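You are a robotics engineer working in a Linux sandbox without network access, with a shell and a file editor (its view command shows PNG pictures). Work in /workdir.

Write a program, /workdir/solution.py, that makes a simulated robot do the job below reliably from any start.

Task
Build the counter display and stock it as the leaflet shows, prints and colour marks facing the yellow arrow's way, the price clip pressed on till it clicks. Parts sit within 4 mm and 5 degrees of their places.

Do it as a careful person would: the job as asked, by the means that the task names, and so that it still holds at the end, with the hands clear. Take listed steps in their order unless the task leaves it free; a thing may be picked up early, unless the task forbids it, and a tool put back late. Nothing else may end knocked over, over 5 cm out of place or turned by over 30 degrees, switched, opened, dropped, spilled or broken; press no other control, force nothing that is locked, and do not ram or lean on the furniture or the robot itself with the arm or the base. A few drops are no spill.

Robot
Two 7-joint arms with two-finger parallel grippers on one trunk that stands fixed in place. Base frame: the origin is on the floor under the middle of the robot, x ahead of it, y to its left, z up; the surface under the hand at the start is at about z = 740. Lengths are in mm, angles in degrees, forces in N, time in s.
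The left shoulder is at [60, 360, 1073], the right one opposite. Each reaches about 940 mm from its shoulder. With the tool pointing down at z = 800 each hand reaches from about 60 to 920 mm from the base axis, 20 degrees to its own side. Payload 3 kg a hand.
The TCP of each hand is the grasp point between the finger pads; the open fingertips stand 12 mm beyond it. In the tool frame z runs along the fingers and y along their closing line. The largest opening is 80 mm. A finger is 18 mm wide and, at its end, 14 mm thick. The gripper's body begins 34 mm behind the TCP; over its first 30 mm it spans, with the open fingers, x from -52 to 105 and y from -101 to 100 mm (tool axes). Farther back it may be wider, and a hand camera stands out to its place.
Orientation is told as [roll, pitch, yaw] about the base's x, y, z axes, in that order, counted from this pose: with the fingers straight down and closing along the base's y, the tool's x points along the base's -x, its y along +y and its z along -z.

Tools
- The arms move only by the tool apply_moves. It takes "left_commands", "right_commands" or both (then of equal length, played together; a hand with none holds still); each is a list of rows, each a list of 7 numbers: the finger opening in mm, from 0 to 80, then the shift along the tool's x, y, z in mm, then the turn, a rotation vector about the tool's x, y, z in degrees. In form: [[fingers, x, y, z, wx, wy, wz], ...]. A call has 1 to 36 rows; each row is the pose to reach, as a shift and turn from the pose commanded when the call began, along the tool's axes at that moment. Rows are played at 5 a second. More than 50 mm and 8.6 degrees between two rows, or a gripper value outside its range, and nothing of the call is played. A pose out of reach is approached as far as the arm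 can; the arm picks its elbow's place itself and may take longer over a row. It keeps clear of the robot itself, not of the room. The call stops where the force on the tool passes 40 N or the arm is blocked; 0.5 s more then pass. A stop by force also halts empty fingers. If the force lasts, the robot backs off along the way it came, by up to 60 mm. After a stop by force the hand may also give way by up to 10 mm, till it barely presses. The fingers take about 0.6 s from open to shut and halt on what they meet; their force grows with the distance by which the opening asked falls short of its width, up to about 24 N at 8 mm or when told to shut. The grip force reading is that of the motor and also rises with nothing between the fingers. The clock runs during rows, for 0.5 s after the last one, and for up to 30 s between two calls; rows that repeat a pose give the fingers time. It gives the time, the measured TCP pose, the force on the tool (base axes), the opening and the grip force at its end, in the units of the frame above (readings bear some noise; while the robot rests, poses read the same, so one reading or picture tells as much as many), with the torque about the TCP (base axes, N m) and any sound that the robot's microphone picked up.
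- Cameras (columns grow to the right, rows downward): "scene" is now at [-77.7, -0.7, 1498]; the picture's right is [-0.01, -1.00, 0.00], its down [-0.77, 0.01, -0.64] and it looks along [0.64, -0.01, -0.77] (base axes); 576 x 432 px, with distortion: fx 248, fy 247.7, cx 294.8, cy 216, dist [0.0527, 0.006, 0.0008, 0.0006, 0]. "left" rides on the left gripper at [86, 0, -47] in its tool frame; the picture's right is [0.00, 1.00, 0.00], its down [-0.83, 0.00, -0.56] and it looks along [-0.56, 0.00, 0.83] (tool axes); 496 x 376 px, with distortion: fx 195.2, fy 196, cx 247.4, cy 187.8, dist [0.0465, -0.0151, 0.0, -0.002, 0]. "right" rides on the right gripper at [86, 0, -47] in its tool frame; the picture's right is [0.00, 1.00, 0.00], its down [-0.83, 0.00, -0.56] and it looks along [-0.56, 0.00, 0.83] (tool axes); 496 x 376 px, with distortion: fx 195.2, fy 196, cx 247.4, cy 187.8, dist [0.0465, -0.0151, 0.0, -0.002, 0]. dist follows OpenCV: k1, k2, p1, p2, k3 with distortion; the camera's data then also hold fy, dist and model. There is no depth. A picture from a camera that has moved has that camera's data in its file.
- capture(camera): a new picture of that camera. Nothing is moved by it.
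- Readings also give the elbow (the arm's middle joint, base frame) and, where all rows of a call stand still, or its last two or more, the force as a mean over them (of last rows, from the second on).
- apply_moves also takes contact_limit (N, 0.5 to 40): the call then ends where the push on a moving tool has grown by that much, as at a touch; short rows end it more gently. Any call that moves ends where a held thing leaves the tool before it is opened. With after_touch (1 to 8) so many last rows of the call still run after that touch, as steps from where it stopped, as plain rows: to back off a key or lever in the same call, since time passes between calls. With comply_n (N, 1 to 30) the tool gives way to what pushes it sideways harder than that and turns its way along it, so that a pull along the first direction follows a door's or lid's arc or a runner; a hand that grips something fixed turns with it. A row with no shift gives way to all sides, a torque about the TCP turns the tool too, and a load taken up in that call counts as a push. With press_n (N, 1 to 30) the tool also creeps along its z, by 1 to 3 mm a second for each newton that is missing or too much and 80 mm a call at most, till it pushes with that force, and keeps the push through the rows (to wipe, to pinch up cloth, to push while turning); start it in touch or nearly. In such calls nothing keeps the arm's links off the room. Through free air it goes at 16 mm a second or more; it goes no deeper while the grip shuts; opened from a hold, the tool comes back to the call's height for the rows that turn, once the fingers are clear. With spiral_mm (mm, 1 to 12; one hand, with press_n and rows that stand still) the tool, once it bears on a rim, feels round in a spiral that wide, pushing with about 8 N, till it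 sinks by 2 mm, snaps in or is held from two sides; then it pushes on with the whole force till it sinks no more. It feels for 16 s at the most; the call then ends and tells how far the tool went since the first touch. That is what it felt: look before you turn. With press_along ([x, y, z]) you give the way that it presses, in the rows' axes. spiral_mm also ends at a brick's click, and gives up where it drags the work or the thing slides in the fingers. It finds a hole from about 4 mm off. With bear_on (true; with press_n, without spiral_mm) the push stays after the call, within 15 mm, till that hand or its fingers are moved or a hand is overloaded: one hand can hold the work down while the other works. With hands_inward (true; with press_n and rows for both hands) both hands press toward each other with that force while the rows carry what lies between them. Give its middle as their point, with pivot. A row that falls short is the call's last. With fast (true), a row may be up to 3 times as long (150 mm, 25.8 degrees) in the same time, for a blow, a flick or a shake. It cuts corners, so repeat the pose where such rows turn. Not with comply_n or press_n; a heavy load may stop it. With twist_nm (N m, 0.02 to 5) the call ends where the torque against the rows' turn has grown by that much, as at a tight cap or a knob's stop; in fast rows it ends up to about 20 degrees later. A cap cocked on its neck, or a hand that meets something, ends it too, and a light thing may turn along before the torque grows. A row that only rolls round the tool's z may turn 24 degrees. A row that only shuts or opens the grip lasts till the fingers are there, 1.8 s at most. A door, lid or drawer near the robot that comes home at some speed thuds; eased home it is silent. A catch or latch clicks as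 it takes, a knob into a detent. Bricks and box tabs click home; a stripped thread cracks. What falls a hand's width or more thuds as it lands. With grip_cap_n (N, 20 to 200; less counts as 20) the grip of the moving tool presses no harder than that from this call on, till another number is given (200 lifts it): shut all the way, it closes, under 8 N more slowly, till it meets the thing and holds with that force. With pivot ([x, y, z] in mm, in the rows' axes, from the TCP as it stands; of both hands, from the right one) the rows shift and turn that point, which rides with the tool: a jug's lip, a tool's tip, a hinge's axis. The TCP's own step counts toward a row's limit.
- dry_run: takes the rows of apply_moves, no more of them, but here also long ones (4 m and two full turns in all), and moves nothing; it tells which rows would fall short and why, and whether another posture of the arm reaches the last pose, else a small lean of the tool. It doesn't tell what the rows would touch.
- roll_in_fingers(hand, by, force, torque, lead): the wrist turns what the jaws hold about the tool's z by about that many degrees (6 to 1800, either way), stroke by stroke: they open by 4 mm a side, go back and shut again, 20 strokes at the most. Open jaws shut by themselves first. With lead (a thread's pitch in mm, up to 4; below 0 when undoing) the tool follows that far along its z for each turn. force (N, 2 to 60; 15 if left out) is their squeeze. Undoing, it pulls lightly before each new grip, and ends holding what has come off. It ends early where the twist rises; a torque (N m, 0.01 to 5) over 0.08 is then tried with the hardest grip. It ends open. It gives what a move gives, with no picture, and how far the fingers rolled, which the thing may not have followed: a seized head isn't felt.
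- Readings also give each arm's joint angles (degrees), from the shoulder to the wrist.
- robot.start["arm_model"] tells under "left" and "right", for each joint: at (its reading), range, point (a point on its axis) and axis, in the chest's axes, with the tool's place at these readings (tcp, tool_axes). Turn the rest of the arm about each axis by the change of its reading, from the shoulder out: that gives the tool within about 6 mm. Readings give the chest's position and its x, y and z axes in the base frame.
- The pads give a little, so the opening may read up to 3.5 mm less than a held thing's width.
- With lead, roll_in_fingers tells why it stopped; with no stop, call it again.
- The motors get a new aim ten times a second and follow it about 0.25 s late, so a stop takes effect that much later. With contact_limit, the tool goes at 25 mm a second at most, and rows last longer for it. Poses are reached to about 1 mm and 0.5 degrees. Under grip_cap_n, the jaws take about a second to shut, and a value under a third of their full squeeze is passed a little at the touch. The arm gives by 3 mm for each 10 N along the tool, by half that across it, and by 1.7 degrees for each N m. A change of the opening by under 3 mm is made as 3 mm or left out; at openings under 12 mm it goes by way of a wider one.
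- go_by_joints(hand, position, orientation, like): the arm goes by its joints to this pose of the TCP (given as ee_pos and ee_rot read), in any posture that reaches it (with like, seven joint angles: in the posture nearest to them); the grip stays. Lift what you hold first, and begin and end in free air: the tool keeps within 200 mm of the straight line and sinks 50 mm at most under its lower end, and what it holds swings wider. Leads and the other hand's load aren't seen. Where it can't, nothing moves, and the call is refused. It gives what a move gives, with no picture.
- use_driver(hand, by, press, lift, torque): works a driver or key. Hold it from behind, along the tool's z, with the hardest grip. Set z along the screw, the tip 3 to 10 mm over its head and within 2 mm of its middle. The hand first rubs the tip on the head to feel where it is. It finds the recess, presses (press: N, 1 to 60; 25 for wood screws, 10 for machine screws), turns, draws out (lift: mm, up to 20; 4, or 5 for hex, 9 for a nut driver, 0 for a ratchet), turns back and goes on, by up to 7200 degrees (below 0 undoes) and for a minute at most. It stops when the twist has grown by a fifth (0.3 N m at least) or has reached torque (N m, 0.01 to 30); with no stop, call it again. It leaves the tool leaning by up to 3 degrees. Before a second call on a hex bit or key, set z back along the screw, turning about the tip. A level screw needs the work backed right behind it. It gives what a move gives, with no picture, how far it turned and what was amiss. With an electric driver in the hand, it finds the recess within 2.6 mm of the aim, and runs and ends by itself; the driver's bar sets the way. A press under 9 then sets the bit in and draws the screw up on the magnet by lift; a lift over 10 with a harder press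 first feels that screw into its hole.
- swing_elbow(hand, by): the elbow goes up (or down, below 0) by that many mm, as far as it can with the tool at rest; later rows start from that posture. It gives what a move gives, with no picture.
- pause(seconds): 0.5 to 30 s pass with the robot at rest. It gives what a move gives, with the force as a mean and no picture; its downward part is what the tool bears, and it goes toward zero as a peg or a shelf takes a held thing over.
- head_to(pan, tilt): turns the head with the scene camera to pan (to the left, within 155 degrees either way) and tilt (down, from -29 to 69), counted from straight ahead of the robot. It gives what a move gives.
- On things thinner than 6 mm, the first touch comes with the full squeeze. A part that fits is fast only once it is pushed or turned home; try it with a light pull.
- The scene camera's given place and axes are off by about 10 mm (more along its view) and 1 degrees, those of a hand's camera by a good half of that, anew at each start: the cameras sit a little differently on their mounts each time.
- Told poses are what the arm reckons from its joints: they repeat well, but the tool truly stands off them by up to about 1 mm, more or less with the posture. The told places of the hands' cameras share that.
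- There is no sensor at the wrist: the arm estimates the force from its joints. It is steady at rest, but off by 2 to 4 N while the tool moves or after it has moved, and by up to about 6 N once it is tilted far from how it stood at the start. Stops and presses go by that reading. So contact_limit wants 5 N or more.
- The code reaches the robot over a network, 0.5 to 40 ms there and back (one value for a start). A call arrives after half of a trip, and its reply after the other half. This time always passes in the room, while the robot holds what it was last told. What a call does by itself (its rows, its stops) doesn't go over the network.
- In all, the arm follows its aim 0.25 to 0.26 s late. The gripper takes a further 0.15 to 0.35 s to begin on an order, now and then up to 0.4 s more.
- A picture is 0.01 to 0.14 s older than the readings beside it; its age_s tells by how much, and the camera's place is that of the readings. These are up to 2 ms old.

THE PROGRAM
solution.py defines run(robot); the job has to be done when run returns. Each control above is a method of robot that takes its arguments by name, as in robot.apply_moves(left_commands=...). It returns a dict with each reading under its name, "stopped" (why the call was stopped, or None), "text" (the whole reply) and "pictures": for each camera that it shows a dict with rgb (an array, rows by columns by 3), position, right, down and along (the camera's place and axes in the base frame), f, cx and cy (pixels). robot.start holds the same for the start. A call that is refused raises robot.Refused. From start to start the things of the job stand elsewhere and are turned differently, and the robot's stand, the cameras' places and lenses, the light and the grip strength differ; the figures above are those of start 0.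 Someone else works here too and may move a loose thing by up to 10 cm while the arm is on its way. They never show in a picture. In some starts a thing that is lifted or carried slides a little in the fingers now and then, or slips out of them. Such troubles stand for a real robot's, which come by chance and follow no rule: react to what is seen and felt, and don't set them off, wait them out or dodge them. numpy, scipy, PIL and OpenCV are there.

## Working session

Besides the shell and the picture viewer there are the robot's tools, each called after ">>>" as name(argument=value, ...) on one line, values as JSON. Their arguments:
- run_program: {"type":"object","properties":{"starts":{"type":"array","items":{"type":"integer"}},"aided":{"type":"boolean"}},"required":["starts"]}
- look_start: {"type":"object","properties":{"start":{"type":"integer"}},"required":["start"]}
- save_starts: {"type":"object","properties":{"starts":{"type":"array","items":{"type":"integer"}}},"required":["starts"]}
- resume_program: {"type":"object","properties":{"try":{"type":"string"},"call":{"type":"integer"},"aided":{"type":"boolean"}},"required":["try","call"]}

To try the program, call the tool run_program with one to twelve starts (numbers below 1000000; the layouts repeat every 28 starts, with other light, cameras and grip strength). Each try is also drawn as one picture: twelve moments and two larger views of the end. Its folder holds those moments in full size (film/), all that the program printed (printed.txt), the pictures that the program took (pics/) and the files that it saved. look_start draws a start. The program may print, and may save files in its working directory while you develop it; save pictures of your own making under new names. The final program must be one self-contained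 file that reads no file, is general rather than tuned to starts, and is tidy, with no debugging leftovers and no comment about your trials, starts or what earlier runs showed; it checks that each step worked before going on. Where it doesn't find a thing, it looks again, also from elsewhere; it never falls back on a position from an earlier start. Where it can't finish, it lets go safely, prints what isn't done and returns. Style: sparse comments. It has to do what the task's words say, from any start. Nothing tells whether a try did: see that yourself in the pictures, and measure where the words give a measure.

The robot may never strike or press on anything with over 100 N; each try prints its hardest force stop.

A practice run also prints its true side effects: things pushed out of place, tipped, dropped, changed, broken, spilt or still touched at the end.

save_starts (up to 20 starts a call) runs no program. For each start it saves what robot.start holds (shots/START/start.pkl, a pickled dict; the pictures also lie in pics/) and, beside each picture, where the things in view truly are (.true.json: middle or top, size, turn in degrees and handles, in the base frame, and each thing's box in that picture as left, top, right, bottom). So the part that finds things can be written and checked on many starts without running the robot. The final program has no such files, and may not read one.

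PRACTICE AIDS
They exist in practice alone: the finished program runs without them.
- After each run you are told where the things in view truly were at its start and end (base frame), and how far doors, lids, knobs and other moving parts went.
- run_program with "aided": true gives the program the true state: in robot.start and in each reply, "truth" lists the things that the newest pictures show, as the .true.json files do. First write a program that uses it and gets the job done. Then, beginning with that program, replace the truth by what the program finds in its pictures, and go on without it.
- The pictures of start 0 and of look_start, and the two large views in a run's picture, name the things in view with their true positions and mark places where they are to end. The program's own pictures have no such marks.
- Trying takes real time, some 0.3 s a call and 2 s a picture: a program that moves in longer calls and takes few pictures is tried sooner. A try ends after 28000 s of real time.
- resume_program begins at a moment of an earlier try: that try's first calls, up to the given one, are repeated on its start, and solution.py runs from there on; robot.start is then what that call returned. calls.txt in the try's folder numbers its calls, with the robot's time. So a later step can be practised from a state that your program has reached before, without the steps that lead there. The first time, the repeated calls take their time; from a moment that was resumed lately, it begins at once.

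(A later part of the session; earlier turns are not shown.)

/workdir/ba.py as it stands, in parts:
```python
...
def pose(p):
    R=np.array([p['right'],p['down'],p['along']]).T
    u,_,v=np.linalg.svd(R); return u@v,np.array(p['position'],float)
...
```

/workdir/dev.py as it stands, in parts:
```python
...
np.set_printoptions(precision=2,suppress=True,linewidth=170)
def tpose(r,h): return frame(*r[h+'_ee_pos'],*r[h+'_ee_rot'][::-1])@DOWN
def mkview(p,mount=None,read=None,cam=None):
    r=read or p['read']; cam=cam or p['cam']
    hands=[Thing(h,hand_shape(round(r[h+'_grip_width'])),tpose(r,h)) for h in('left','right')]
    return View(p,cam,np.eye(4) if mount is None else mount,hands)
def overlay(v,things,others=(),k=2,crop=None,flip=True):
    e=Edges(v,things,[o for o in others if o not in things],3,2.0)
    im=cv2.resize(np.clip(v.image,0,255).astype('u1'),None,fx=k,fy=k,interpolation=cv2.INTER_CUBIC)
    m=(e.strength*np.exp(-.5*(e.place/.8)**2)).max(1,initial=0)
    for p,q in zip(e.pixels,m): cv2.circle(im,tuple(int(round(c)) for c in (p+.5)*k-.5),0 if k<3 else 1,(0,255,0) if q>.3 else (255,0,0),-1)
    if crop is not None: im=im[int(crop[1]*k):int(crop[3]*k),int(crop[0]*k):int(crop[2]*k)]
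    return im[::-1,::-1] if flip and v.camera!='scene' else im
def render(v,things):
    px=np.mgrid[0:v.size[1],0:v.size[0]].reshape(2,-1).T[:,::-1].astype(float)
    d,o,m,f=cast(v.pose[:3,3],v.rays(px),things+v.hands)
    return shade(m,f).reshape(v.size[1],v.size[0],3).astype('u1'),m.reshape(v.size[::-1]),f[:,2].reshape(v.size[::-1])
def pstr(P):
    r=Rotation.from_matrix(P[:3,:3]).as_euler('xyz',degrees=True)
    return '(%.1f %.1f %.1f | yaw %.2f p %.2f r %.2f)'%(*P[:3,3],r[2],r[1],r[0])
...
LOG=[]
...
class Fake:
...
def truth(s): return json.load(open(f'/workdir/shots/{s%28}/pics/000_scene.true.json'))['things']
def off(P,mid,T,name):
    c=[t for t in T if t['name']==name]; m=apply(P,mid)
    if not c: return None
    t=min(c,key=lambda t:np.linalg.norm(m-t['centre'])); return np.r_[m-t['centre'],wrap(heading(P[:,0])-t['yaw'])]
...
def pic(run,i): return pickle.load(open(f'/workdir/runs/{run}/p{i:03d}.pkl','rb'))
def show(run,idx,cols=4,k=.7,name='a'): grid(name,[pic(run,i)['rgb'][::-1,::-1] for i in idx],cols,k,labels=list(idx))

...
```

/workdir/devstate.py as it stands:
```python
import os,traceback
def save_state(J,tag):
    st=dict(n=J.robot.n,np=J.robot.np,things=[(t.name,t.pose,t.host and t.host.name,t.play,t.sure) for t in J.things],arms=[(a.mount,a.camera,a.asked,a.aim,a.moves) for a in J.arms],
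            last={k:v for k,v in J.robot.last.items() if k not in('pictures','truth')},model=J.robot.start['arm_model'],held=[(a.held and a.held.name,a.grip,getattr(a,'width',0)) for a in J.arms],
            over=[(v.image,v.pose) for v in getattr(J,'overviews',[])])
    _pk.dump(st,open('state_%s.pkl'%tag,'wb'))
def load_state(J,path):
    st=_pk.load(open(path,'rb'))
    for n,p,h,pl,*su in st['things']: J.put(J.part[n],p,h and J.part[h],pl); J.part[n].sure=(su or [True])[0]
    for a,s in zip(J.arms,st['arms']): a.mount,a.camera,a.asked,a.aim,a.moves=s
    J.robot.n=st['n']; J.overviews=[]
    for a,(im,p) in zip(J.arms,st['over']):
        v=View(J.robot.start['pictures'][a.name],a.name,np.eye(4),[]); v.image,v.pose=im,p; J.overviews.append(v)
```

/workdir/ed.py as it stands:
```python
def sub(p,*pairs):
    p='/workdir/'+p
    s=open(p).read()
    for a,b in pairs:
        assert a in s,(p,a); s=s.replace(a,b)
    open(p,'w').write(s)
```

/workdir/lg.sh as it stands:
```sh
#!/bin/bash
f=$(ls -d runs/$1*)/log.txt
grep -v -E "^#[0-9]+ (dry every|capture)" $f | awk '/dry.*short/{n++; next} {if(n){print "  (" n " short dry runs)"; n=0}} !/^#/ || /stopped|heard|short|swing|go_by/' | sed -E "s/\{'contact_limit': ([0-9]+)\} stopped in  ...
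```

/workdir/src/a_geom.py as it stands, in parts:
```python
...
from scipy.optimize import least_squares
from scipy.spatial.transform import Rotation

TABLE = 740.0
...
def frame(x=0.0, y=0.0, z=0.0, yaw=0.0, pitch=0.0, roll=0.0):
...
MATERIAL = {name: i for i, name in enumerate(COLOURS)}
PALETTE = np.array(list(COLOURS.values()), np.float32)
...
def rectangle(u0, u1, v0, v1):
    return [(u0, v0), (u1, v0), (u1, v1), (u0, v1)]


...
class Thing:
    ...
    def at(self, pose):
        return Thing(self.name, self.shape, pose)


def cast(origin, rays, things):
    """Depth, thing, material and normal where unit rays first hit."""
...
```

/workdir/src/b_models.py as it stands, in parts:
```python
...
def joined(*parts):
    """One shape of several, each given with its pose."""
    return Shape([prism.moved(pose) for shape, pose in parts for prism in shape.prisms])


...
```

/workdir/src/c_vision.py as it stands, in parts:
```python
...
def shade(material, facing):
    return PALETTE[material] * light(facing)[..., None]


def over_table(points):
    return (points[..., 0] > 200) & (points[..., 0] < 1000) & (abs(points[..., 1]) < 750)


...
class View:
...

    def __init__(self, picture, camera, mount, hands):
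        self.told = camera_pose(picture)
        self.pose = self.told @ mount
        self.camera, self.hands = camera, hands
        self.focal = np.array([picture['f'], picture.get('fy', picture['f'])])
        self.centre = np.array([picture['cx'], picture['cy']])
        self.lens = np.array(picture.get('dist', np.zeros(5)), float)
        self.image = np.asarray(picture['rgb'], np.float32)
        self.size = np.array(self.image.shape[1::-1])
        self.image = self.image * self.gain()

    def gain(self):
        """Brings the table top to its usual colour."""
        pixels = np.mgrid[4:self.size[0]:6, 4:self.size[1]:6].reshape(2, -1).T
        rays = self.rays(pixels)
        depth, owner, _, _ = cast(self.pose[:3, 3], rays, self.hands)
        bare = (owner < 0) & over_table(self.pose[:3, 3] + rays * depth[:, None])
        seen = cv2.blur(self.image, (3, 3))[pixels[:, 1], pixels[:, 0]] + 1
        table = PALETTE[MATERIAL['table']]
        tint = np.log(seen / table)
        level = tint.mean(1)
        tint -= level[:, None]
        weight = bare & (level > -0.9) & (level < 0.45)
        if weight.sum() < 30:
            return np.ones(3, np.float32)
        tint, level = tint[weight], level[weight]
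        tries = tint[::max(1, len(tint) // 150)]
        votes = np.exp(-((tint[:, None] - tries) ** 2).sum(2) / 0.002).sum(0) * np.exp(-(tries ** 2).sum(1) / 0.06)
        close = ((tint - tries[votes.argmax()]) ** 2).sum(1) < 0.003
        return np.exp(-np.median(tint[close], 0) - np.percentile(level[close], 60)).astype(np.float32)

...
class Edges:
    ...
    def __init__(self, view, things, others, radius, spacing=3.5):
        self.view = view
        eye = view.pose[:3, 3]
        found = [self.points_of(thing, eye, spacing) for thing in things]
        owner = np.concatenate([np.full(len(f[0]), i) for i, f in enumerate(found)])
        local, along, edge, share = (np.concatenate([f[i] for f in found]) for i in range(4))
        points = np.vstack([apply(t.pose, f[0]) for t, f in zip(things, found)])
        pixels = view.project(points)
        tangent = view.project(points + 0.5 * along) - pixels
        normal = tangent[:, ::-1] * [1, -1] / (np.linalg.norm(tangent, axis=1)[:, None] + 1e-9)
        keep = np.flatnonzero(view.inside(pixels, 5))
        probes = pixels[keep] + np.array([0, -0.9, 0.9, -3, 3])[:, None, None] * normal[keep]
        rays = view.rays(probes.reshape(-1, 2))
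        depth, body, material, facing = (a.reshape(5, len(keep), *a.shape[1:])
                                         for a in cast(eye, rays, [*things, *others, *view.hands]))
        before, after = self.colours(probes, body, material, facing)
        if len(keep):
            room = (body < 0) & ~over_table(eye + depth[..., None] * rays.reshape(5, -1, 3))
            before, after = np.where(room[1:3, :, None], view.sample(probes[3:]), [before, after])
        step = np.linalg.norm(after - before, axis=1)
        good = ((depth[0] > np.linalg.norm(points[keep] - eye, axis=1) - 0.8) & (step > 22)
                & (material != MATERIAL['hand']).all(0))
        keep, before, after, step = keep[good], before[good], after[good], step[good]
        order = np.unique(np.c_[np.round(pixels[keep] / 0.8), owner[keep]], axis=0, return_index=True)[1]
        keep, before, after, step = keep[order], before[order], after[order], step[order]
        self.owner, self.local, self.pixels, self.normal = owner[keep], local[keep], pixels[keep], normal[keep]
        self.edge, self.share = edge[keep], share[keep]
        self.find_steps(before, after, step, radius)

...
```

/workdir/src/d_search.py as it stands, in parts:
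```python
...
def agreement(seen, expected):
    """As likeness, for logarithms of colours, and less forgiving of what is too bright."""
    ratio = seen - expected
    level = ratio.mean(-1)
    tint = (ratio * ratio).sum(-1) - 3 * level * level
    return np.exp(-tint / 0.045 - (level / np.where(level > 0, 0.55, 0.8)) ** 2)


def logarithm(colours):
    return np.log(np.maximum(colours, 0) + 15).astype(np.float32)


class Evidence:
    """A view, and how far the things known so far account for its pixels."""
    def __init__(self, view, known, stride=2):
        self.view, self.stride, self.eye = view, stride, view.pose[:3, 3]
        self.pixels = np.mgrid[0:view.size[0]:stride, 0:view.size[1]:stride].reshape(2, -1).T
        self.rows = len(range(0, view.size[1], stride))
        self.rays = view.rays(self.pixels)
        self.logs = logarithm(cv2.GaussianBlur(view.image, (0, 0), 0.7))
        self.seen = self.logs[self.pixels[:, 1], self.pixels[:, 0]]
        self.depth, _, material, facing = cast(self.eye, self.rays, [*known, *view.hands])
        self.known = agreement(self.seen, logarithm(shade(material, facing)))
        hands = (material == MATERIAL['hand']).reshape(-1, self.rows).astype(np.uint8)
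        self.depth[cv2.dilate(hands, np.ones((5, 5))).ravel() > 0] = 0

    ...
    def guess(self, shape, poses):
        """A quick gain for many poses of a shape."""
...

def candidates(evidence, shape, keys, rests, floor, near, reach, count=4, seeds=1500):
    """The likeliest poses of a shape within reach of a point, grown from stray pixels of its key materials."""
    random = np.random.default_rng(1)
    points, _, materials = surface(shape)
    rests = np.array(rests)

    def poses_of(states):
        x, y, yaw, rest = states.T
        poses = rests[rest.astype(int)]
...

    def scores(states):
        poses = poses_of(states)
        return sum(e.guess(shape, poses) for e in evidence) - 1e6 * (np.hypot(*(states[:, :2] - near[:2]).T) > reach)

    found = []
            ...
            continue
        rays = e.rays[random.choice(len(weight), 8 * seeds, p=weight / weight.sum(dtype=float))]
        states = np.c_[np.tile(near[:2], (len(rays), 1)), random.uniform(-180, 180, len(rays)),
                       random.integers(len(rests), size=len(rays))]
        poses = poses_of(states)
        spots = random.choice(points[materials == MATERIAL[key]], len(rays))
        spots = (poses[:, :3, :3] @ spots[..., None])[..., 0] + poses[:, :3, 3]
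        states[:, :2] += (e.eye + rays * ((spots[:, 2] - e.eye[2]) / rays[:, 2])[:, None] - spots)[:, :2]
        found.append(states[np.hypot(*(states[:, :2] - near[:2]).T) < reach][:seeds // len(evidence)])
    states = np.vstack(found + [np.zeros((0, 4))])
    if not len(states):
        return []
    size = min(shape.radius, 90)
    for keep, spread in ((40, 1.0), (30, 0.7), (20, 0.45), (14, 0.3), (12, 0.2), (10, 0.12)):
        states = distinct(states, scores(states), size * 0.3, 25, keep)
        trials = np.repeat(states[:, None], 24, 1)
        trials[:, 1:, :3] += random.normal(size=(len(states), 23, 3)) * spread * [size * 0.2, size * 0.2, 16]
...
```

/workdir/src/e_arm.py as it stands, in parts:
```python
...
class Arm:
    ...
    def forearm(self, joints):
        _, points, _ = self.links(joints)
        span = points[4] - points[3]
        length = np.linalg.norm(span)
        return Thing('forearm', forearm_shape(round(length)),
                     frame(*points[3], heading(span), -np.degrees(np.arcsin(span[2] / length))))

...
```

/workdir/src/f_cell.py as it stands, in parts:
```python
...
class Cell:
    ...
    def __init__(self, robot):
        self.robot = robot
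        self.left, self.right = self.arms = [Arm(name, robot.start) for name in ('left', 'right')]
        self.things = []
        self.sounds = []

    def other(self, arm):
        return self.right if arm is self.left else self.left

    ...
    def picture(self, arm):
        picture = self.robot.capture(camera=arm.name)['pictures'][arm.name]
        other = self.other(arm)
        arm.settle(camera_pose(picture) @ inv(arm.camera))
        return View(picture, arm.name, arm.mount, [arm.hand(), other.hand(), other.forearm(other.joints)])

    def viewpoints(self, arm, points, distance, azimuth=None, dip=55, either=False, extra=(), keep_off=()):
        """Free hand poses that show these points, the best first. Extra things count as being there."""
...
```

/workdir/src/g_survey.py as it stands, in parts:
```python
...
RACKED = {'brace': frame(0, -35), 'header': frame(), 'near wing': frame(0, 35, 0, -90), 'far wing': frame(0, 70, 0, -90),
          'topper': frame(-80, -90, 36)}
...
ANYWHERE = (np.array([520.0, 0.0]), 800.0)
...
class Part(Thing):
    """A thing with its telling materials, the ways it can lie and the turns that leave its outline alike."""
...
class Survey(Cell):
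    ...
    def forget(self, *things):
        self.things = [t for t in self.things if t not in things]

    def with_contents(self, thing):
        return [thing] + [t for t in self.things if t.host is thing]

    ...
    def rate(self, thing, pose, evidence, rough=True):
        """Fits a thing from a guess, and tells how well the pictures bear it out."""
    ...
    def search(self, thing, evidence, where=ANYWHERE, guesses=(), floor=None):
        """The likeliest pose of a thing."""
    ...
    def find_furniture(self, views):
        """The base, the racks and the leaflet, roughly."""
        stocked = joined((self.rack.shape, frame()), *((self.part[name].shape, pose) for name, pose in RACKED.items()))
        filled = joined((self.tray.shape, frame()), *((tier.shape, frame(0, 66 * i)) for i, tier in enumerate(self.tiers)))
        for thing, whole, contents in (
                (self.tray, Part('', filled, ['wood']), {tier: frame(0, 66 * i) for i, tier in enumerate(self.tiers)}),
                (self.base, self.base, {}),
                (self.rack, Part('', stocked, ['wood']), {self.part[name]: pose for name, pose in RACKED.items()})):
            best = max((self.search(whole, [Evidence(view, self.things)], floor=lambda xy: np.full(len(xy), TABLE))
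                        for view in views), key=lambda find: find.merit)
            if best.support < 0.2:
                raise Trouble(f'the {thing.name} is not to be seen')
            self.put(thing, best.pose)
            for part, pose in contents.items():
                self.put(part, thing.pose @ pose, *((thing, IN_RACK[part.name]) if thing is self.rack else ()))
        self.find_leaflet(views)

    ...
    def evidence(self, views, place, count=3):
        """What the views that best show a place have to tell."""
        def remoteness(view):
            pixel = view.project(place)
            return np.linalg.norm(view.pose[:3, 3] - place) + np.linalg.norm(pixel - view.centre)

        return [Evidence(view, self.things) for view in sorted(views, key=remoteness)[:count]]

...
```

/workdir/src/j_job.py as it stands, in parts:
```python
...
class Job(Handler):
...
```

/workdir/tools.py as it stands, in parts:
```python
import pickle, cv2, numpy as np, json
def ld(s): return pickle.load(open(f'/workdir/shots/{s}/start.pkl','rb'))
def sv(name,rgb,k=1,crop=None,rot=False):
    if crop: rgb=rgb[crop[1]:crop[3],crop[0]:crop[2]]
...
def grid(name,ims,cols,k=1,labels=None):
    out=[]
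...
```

View /workdir/runs/025_start17/film.png

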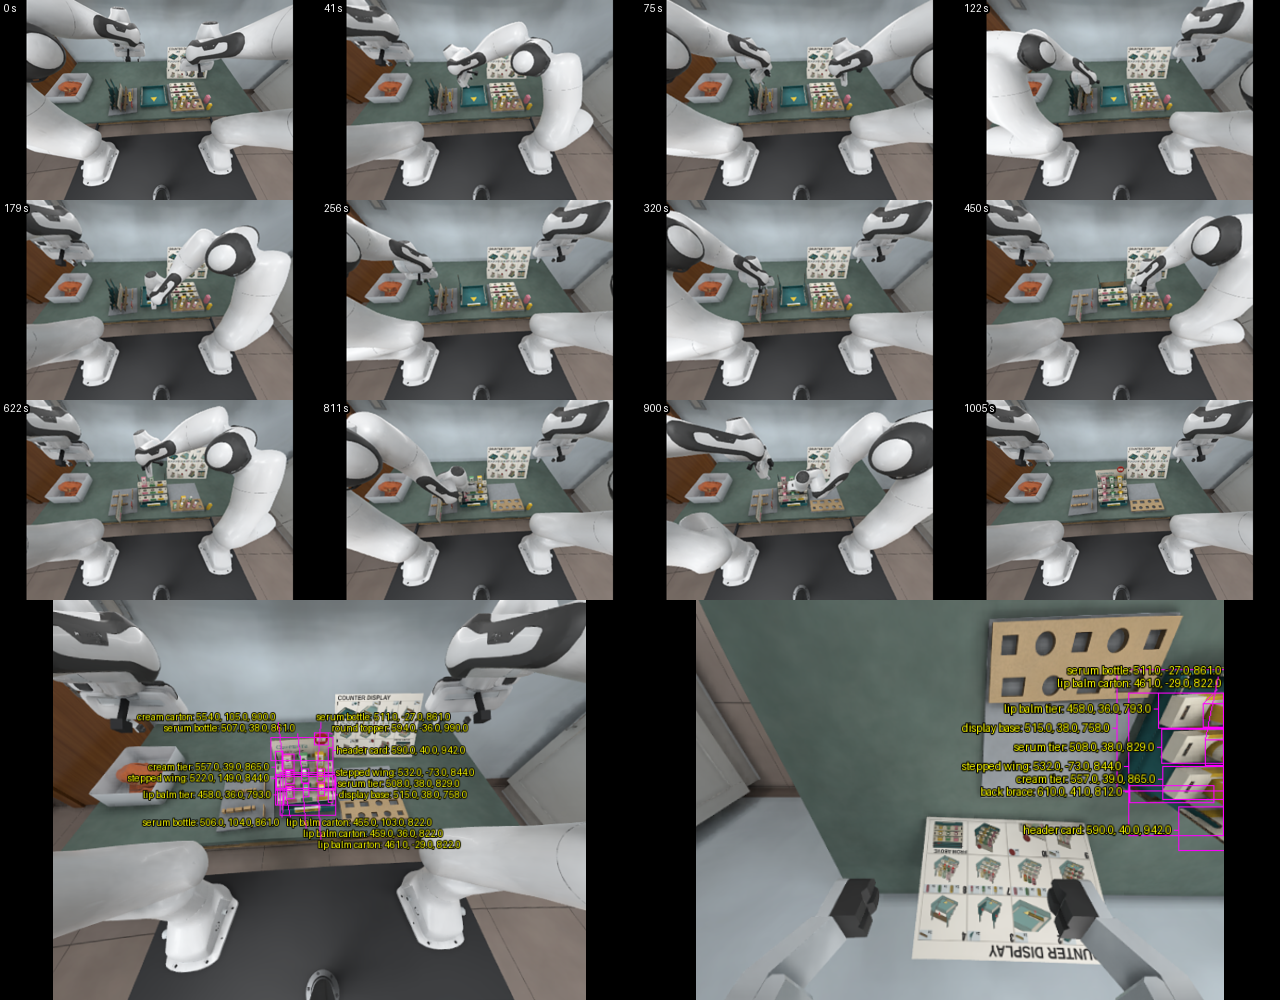

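```bash
cd /workdir && head -20 runs/025_start23/log.txt | cut -c1-200; python - <<'E'
from dev import *
grid('a',[pic(r,i)['rgb'][::-1,::-1] for r in('025_start6','025_start23') for i in (1,0)][::1],2,1.2)
E
for k in cream "lip balm" serum tier wing brace header topper clip; do echo $k; grep -h "^  sight" runs/02[45]*/log.txt | grep -E "sight ([a-z]+ )*$k \[" | sed -E 's/.*\[(.*)\].*/\1/' | awk '{if($1*$1+$3*$3>0.3) printf "(%.1f %.1f %.1f %.1f) ",$1,$2,$3,$5}' | cut -c1-600; echo; done
```

```text
#1 apply l t1 n3 [515.5, 240.2, 1125.2] [0.1, -0.1, 0.0] w 80.1 F [-1.9, 0.8, -1.6]  
#2 apply r t2 n4 [629.9, -165.6, 1125.1] [0.0, 0.0, 0.0] w 80.1 F [-1.8, 0.2, 0.9]  
#3 dry every row is in reach
#4 apply l t4 n3 [455.4, 230.5, 1120.1] [0.0, 14.1, 0.0] w 80.1 F [-0.8, 0.6, -0.4]  
#5 capture left -> p000
#6 dry every row is in reach
#7 apply r t6 n6 [455.5, -230.1, 1119.6] [0.0, 13.9, -0.1] w 80.1 F [-0.5, 0.1, 0.1]  
#8 capture right -> p001
  search  [(6251, 0.57), (1907, 0.36)]
  search  [(4965, 0.38), (2121, 0.25)]
  search base [(4284, 0.46), (4206, 0.45), (3338, 0.4), (3154, 0.38)]
  search base [(3044, 0.32), (3042, 0.32), (2784, 0.31), (2776, 0.31)]
  search  [(0, 0.21), (0, 0.0)]
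  search  [(0, 0.14), (0, 0.11)]
leaflet 0.68 0.91 (661.6 -302.5 740.0 | -82.2 0.0 0.0)
#9 dry every row is in reach
#10 apply l t12 n8 [422.7, 103.8, 927.1] [15.1, 12.0, -0.1] w 80.1 F [-0.8, 2.5, -0.8]  
#11 capture left -> p002
#12 dry every row is in reach
#13 apply l t15 n13 [444.1, 89.9, 926.8] [-60.1, 24.1, -0.2] w 80.1 F [-0.3, -0.6, -1.1]  
cream
(2.4 1.0 -1.9 -1.0) (-1.4 1.1 0.5 0.5) (0.4 0.3 -1.0 -0.7) (0.6 0.8 -0.6 0.8) (-0.8 1.5 -0.0 0.8) 

lip balm
(-0.5 0.1 0.4 0.7) (-0.7 0.8 -0.5 0.4) 

serum
(0.6 0.8 0.4 -1.3) 

tier
(1.1 0.9 -0.7 0.3) (1.8 0.9 -0.8 0.3) (-0.8 0.4 0.3 -1.1) (1.4 0.8 3.2 0.1) (-0.6 0.4 0.5 -0.9) (1.0 0.9 -0.8 0.4) (1.3 0.9 -0.9 0.3) 

wing
(1.0 0.7 -0.7 -0.3) (0.8 0.6 -1.4 -0.3) (1.1 0.5 1.0 -0.0) (-0.7 0.8 -1.3 -0.2) (0.5 0.1 -0.3 -0.4) 

brace
(-1.8 0.7 0.6 -0.3) (-2.6 0.6 0.3 0.3) (-1.8 0.1 -1.3 0.0) 

header
(-3.3 0.1 -1.6 -0.2) 

topper
(-0.1 -0.0 -0.9 1.0) 

clip
(-0.8 0.8 0.1 -0.2) (-1.1 0.6 0.9 -1.0) (-1.1 -0.0 0.6 0.0) (0.3 0.9 -0.7 0.7) 
```

View /workdir/v/a.png

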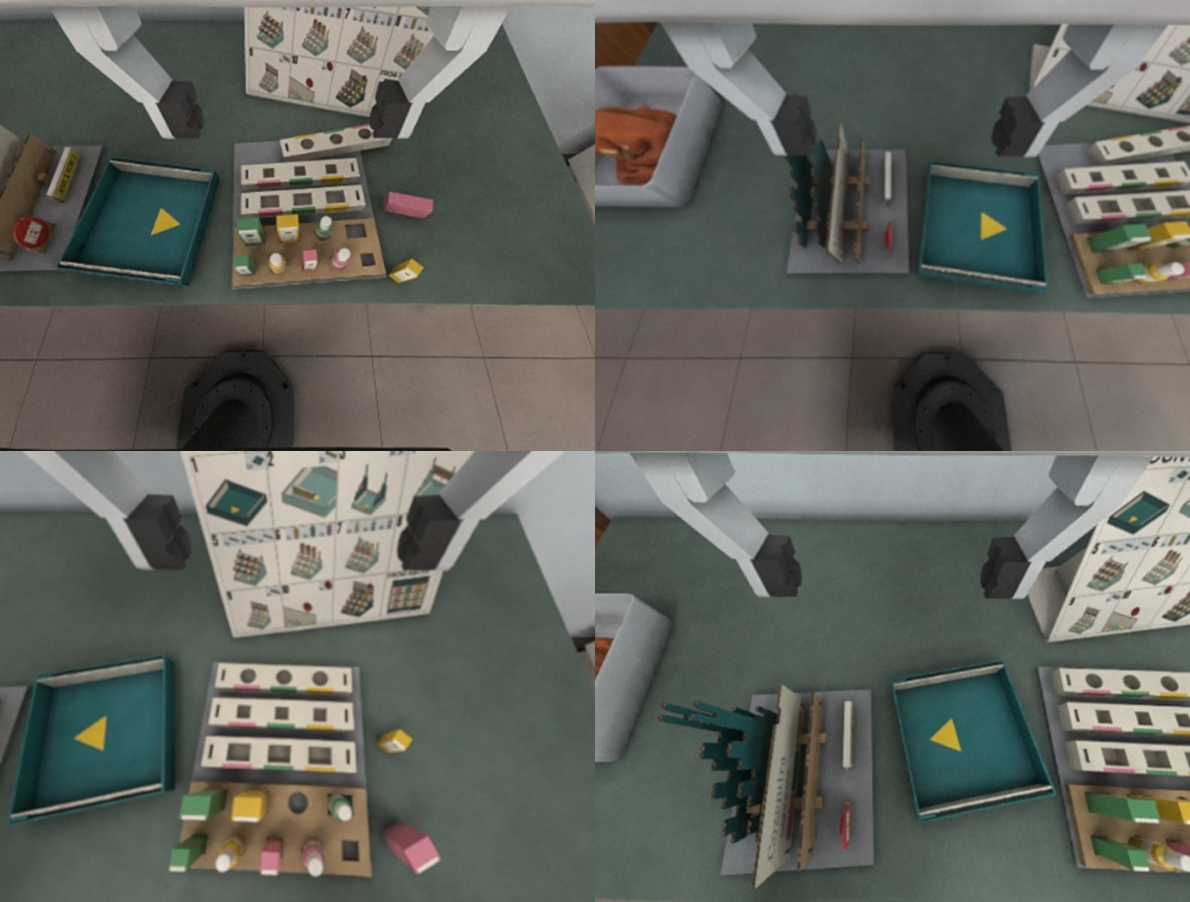

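```bash
cd /workdir && python - <<'E'
from ed import sub
sub('src/a_geom.py',("from scipy.spatial.transform","from scipy.spatial import ConvexHull\nfrom scipy.spatial.transform"))
sub('src/c_vision.py',
("""def over_table(points):
    return (points[..., 0] > 200) & (points[..., 0] < 1000) & (abs(points[..., 1]) < 750)
""","""def within(outline, points):
    \"\"\"Which points lie over a convex outline.\"\"\"
    return (points[..., :2] @ outline.equations[:, :2].T < -outline.equations[:, 2]).all(-1)
"""),
("def __init__(self, picture, camera, mount, hands):","def __init__(self, picture, camera, mount, hands, table):"),
("self.camera, self.hands = camera, hands","self.camera, self.hands, self.table = camera, hands, table"),
("over_table(self.pose[:3, 3] + rays * depth[:, None])","within(self.table, self.pose[:3, 3] + rays * depth[:, None])"),
("~over_table(eye + depth","~within(view.table, eye + depth"))
sub('src/d_search.py',
("""        self.depth, _, material, facing = cast(self.eye, self.rays, [*known, *view.hands])
        self.known = agreement(self.seen, logarithm(shade(material, facing)))
""","""        self.depth, owner, material, facing = cast(self.eye, self.rays, [*known, *view.hands])
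        self.known = agreement(self.seen, logarithm(shade(material, facing)))
        self.known[(owner < 0) & ~within(view.table, self.eye + self.rays * self.depth[:, None])] = 0.6
"""),
("""        return sum(e.guess(shape, poses) for e in evidence) - 1e6 * (np.hypot(*(states[:, :2] - near[:2]).T) > reach)
""","""        return sum(e.guess(shape, poses) for e in evidence) - 1e6 * ~allowed(states)
"""),
("""    def scores(states):""","""    def allowed(states):
        return (np.hypot(*(states[:, :2] - near[:2]).T) < reach) & within(evidence[0].view.table, states)

    def scores(states):"""),
("found.append(states[np.hypot(*(states[:, :2] - near[:2]).T) < reach][:seeds // len(evidence)])","found.append(states[allowed(states)][:seeds // len(evidence)])"),
("def candidates(",'''def table_outline(views):
    """The outline of the large patches of table top that some views show."""
    points = []
    for view in views:
        logs = logarithm(cv2.GaussianBlur(view.image, (0, 0), 1.5))
        bare = agreement(logs, logarithm(PALETTE[MATERIAL['table']])) > 0.7
        _, patch, stats, _ = cv2.connectedComponentsWithStats(
            cv2.morphologyEx(bare.astype(np.uint8), cv2.MORPH_OPEN, np.ones((5, 5))))
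        sizes = stats[1:, cv2.CC_STAT_AREA]
        rays = view.rays(np.argwhere(np.r_[False, sizes > 0.15 * sizes.max(initial=0)][patch])[::7, ::-1])
        rays = rays[rays[:, 2] < -0.25]
        points.append(view.pose[:2, 3] + rays[:, :2] * (TABLE - view.pose[2, 3]) / rays[:, 2:])
    return ConvexHull(np.vstack(points))


def candidates('''))
sub('src/f_cell.py',("        self.sounds = []\n","        self.sounds = []\n        self.table = ConvexHull(rectangle(200, 1000, -750, 750))\n"),
("other.forearm(other.joints)])\n\n    def viewpoints","other.forearm(other.joints)], self.table)\n\n    def viewpoints"))
sub('src/g_survey.py',("""        \"\"\"The base, the racks and the leaflet, roughly.\"\"\"
""","""        \"\"\"The table, the base, the racks and the leaflet, roughly.\"\"\"
        self.table = table_outline(views)
        for view in views:
            view.table = self.table
"""),("Part('', stocked, ['wood'])","Part('', stocked, ['red', 'plate', 'teal', 'wood'])"))
sub('dev.py',("np.eye(4) if mount is None else mount,hands)","np.eye(4) if mount is None else mount,hands,table or T0)"),("read=None,cam=None):","read=None,cam=None,table=None):"),
("def tpose(","T0=ConvexHull(rectangle(200,1000,-750,750))\ndef tpose("),("a.name,np.eye(4),[]); v.image","a.name,np.eye(4),[],J.table); v.image"),
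("    J.overviews=[]\n","    J.overviews=[]; J.table=st.get('table',J.table)\n"))
sub('devstate.py',("np.eye(4),[]); v.image","np.eye(4),[],J.table); v.image"),("st=dict(n=","st=dict(table=J.table,n="),("J.overviews=[]\n","J.overviews=[]; J.table=st.get('table',J.table)\n"))
E
cat > t19.py <<'E'
# furniture test on start pictures and run overviews
from dev import *
import sys,re
def cases():
    for d in sorted(glob.glob('runs/0[0-9][0-9]_start*/p001.pkl')):
        r=d.split('/')[1]
        if int(r[:3]) in (8,9) or int(r[:3])>=22:
            P=[pic(r,0),pic(r,1)]
            if P[0]['cam']=='left' and abs(P[0]['read']['left_ee_pos'][0]-455)<3: yield r,int(r.split('start')[1]),[mkview(p) for p in P]
    if 'runs' in sys.argv: return
    for s in range(28):
        st=ld(s); yield 's%d'%s,s,[mkview(st['pictures'][h],read=st,cam=h) for h in('left','right')]
k=int(sys.argv[1])
for i,(name,s,vs) in enumerate(cases()):
    if i%2!=k: continue
    S=Job(Fake(ld(s%28))); T=truth(s); LOG.clear(); t0=time.time()
    try: S.find_furniture(vs)
    except Trouble as e: print(name,'FAIL',e); continue
    o=[off(S.base.pose,[0,0,18],T,'display base'),off(S.rack.pose,[0,0,50],T,'header card'),off(S.tray.pose,[0,66,13],T,'lip balm tier')]
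    bad=any(np.hypot(*x[:2])>16 or abs(x[3])>4 for x in o)
    b=S.table.points[S.table.vertices]
    print(name,'BAD' if bad else 'ok',*(['%.0f/%.0f'%(np.hypot(*x[:2]),x[3]) for x in o]),[re.search(r'\((\d+, [\d.]+)\)',l).group(1) if '(' in l else '' for l in LOG[4:6]] if 1 else '',b.min(0).astype(int),b.max(0).astype(int),'%.0fs'%(time.time()-t0),flush=True)
E
export OMP_NUM_THREADS=1; python t19.py 0 > /tmp/a0 2>&1 & OMP_NUM_THREADS=1 python t19.py 1 > /tmp/a1 2>&1; wait; cat /tmp/a0 /tmp/a1
```

```text
008_start10 ok 5/-1 8/-0 6/-0 ['5392, 0.49', '0, 0.01'] [ 195 -863] [1019 1000] 6s
008_start3 ok 6/-0 5/-0 4/-0 ['0, 0.21', '2599, 0.73'] [ 230 -869] [1190 1089] 5s
009_start12 ok 5/-1 7/-0 6/-0 ['0, 0.05', '2207, 0.66'] [ 279 -876] [1123  891] 5s
022_start3 ok 6/-0 4/-0 4/0 ['0, 0.04', '2493, 0.72'] [ 230 -877] [1205 1105] 5s
024_start17 ok 6/-0 9/-1 5/-0 ['0, 0.27', '2672, 0.64'] [ 280 -887] [1134  959] 5s
025_start1 ok 7/-1 10/-0 1/-0 ['0, 0.16', '2976, 0.56'] [ 233 -884] [1112  924] 5s
025_start23 ok 5/-0 3/-0 9/-0 ['3177, 0.44', '285, 0.66'] [ 194 -804] [1038 1005] 5s
025_start6 ok 2/0 9/-1 4/1 ['0, 0.0', '1559, 0.45'] [ 383 -905] [1200  822] 5s
s0 BAD 11/0 24/89 12/0 ['1, 0.35', '17, 0.46'] [ 397 -867] [1153  929] 5s
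s2 ok 8/-1 6/0 9/-0 ['3135, 0.37', '660, 0.81'] [ 346 -759] [1152 1082] 5s
s4 ok 6/1 3/-0 6/0 ['1738, 0.3', '23, 0.48'] [ 348 -870] [1199  979] 5s
s6 ok 3/0 11/-1 10/1 ['1453, 0.31', '75, 0.6'] [ 387 -808] [1260  936] 5s
s8 ok 14/-1 7/-1 0/-0 ['3200, 0.36', '1, 0.22'] [ 337 -903] [1210  912] 5s
s10 FAIL the tray is not to be seen
s12 FAIL the tray is not to be seen
s14 FAIL the tray is not to be seen
s16 FAIL the tray is not to be seen
s18 ok 7/-0 15/-1 11/0 ['910, 0.23', '15, 0.38'] [ 289 -923] [1625 1064] 6s
s20 FAIL the rack is not to be seen
s22 ok 2/-0 14/-0 6/0 ['1075, 0.22', '0, 0.0'] [ 399 -759] [1254 1085] 6s
s24 ok 5/0 7/0 6/-0 ['5989, 0.53', '0, 0.04'] [ 343 -960] [1076  873] 6s
s26 ok 2/-1 15/0 8/-0 ['1338, 0.23', '536, 0.52'] [ 432 -793] [1312 1010] 5s
008_start17 ok 6/-0 10/-1 5/-0 ['0, 0.1', '2625, 0.63'] [ 280 -891] [1133  957] 5s
008_start6 ok 2/1 9/-1 10/1 ['0, 0.17', '1630, 0.44'] [ 383 -890] [1199  826] 5s
022_start17 ok 7/-0 10/-1 6/-0 ['0, 0.28', '2720, 0.63'] [ 281 -876] [1139  964] 5s
024_start0 ok 12/0 8/1 14/0 ['0, 0.17', '3408, 0.72'] [ 281 -909] [1147  899] 5s
024_start5 ok 9/-0 2/0 2/0 ['0, 0.03', '2908, 0.57'] [ 429 -923] [1272 1053] 5s
025_start17 ok 6/0 10/-1 5/-0 ['0, 0.11', '2748, 0.63'] [ 280 -882] [1153  991] 5s
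025_start4 ok 4/0 3/-0 6/0 ['1060, 0.33', '1801, 0.69'] [ 333 -900] [1161  947] 6s
025_start9 ok 9/-0 13/1 10/-0 ['691, 0.26', '647, 0.69'] [ 197 -851] [1091  990] 5s
s1 FAIL the rack is not to be seen
s3 FAIL the base is not to be seen
s5 BAD 5/-1 16/0 2/0 ['1542, 0.24', '157, 0.5'] [ 435 -896] [1771 1063] 6s
s7 FAIL the base is not to be seen
s9 BAD 5/0 20/3 296/174 ['1450, 0.23', '0, 0.05'] [ 359 -785] [1321  907] 5s
s11 FAIL the base is not to be seen
s13 ok 5/-0 1/0 3/0 ['2741, 0.37', '6, 0.25'] [ 474 -892] [1211  940] 6s
s15 BAD 13/-180 604/-167 9/0 ['662, 0.92', '0, 0.06'] [ 343 -848] [1076  845] 4s
s17 ok 5/-0 7/0 5/0 ['3078, 0.38', '224, 0.63'] [ 315 -832] [1161  963] 6s
s19 ok 8/1 9/1 11/-0 ['6186, 0.39', '0, 0.16'] [ 376 -736] [1156 1084] 6s
s21 ok 4/0 8/0 5/0 ['3439, 0.44', '0, 0.03'] [ 361 -795] [1076 1016] 5s
s23 FAIL the tray is not to be seen
s25 FAIL the tray is not to be seen
s27 ok 14/0 13/0 13/-0 ['31, 0.26', '708, 0.74'] [ 412 -902] [1197 1005] 6s
```

```bash
cd /workdir && cat > t20.py <<'E'
from dev import *
ims=[]
for r,s in(('025_start6',6),('025_start17',17)):
    vs=[mkview(pic(r,i)) for i in(0,1)]; S=Job(Fake(ld(s))); S.find_furniture(vs)
    stocked=joined((S.rack.shape,frame()),*((S.part[n].shape,p) for n,p in RACKED.items())); W=Part('',stocked,['red','plate','teal','wood']); pose=S.rack.pose
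    S.forget(*S.with_contents(S.rack)); e=Evidence(vs[0],S.things); f=S.rate(W,pose,[e]); print(f[:3],pstr(f.pose),e.gain(W.at(f.pose)),e.guess(stocked,np.array([f.pose])))
    C=candidates([e],stocked,W.keys,W.rests,lambda xy:np.full(len(xy),TABLE),*ANYWHERE,5); print([pstr(c) for c in C],e.guess(stocked,np.array(C)))
    ims+=[overlay(vs[0],[W.at(f.pose)],S.things,2,(180,60,496,330)),cv2.resize(render(vs[0],S.things+[W.at(f.pose)])[0][60:330,180:][::-1,::-1].copy(),None,fx=2,fy=2)]
grid('a',ims,2,.8)
E
python t20.py
```

```text
(np.float64(299.17815502934906), np.float64(0.04691685182230239), np.float64(0.26812454529433444)) (586.9 324.0 749.0 | yaw 0.25 p 0.00 r 0.00) [  514.96 10956.  ] [-378.93]
['(627.3 -429.9 749.0 | yaw 106.95 p 0.00 r 0.00)', '(915.2 -471.0 749.0 | yaw 16.53 p 0.00 r 0.00)', '(576.2 -455.9 749.0 | yaw -59.13 p 0.00 r 0.00)', '(688.6 -512.0 749.0 | yaw 149.62 p 0.00 r 0.00)', '(665.7 -482.9 749.0 | yaw -6.73 p 0.00 r 0.00)'] [23.69 21.11 15.9  10.14 10.1 ]
(np.float64(1576.123617929029), np.float64(0.14679120633781534), np.float64(0.3865493764631142)) (475.4 312.6 749.0 | yaw 5.03 p 0.00 r 0.00) [ 2082.09 14164.  ] [-363.54]
['(488.9 -400.3 749.0 | yaw -88.98 p 0.00 r 0.00)', '(457.3 -424.4 749.0 | yaw -88.71 p 0.00 r 0.00)', '(445.6 -412.2 749.0 | yaw -163.41 p 0.00 r 0.00)', '(534.3 -416.8 749.0 | yaw -89.67 p 0.00 r 0.00)', '(498.7 -431.3 749.0 | yaw 102.63 p 0.00 r 0.00)'] [38.66 37.92 34.26 29.4  26.45]
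```

View /workdir/v/a.png

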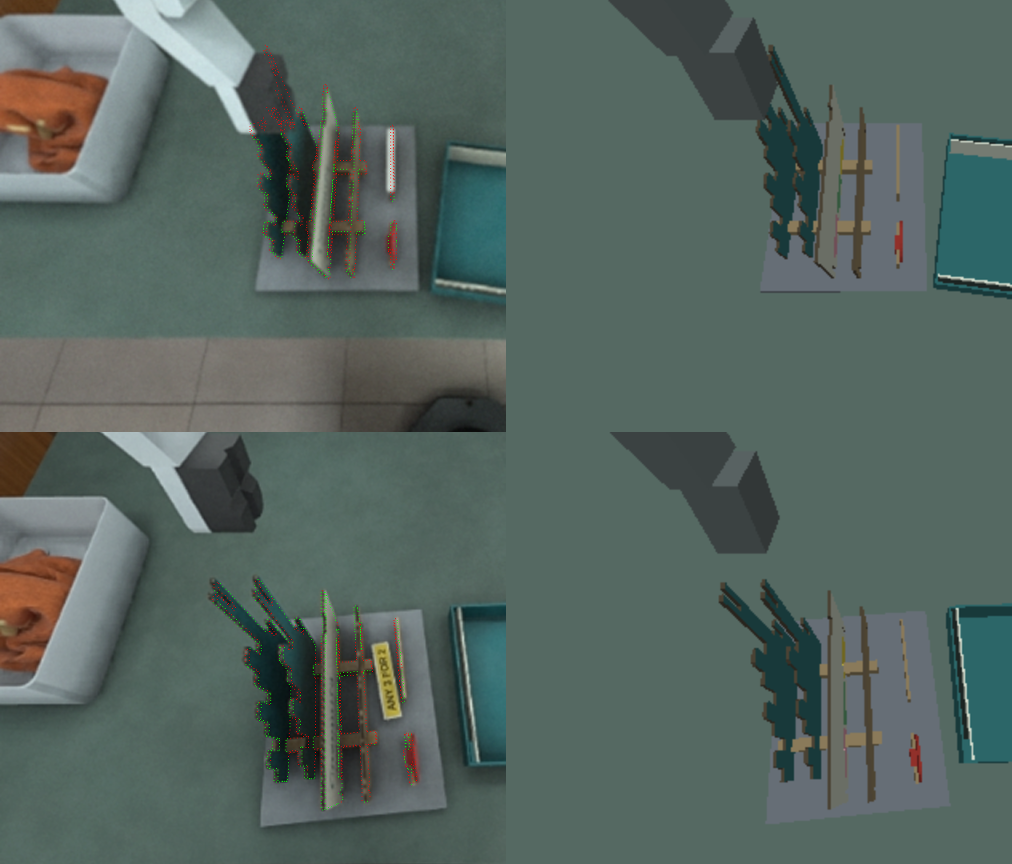

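```bash
cd /workdir && for r in 024_start0 025_start17 025_start1; do awk '/== step/{s=$4" "$5" "$6} /contact_limit.: 20/{for(i=1;i<=NF;i++) if($i=="w") printf "%s:%s ", substr(s,1,9),$(i+1)}' runs/$r/log.txt; echo; done; ./lg.sh 025_start17 150 | awk '/step 1 /,/step 3 /'; grep -A14 "step 9" runs/025_start1/log.txt | cut -c1-200
```

```text
clip call:14.3 near wing:3.8 far wing :3.8 brace cal:3.8 lip balm :44.7 serum tie:44.7 cream tie:27.9 cream tie:44.7 pink crea:35.7 green cre:25.6 
clip call:23.0 near wing:3.8 far wing :3.8 brace cal:3.4 lip balm :44.3 serum tie:44.3 cream tie:27.7 cream tie:44.3 pink crea:35.6 green cre:25.6 yellow cr:25.6 pink seru:16.9 green ser:16.9 yellow se:17.3 pink lip :21.1 green lip:21.1 yellow li:21.1 header ca:3.4 topper ca:2.5 
clip call:14.1 near wing:3.4 far wing :3.8 brace cal:3.4 lip balm :44.2 serum tie:43.9 cream tie:27.6 cream tie:44.2 pink crea:25.6 green cre:25.6 
== step 1 near wing call 130
 plan near wing left 0.9 (0.0 63.5 187.0 | 90.0 0.0 0.0) of 28
 recheck near wing 0.43 [-0.5 0.4 0. -0. 0. -0. ]
 sight near wing [ 0.1 0.2 -0.1 0.2 -0. 0.3] near wi 0.71/430 base 0.46/1452
 lowered near wing left 0.3
 sits near wing [1.9 2.9 0.9 0.4 0.3 0.6]
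 placed near wing 0.59/134
 sits near wing [0.9 3.1 0.1 0.3 0.1 0.2]
== step 2 far wing call 157
 plan far wing left 0.4 (0.0 63.5 187.0 | 90.0 0.0 0.0) of 20
 recheck far wing 0.59 [-0.5 -0.2 0. 0. 0. -0.1]
 sight far wing [ 0.5 0.1 -0.3 0. -0.4 0.2] far win 0.73/440 base 0.47/741
 lowered far wing left 0.2
 sits far wing [1.7 7. 4.1 3.8 0.4 0.5]
 sight far wing [ 0.1 -0. 0.1 -0. -0. 0.2] far win 0.72/451 base 0.49/769
 lowered far wing left 0.0
 sits far wing [1.8 2.5 0.5 0.2 0.3 0.8]
 placed far wing 0.66/141
 sits far wing [0.8 1.3 0.3 0.5 0. 0.5]
== step 3 brace call 190
== step 9 yellow cream call 387
#388 dry every row is in reach
#389 apply r t577 n23 [476.6, -425.1, 1125.3] [6.1, -1.5, -0.1] w 79.6 F [2.0, 0.1, -1.0]  
#390 apply r t578 n2 [469.8, -439.8, 1129.6] [0.1, -0.1, 0.0] w 79.6 F [1.2, 0.0, -0.4]  
#391 dry every row is in reach
  plan yellow cream left 2.1 (0.0 0.0 73.0 | 0.0 0.0 0.0) of 94
#392 apply l t579 n2 [489.3, -8.4, 980.6] [-88.9, 0.5, -0.3] w 39.6 F [0.5, -0.3, -1.4]  
#393 swing l t580 n0 [489.3, -8.4, 980.6] [-88.9, 0.5, -0.3] w 39.6 F [0.6, -0.3, -1.2] {'hand': 'left', 'by': 200} 
FAIL Trouble('there is no free way for the left hand') travel:1108 < approach:1820 < grip:1828 < fetch:2122 < install:2139 < run:2232
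```

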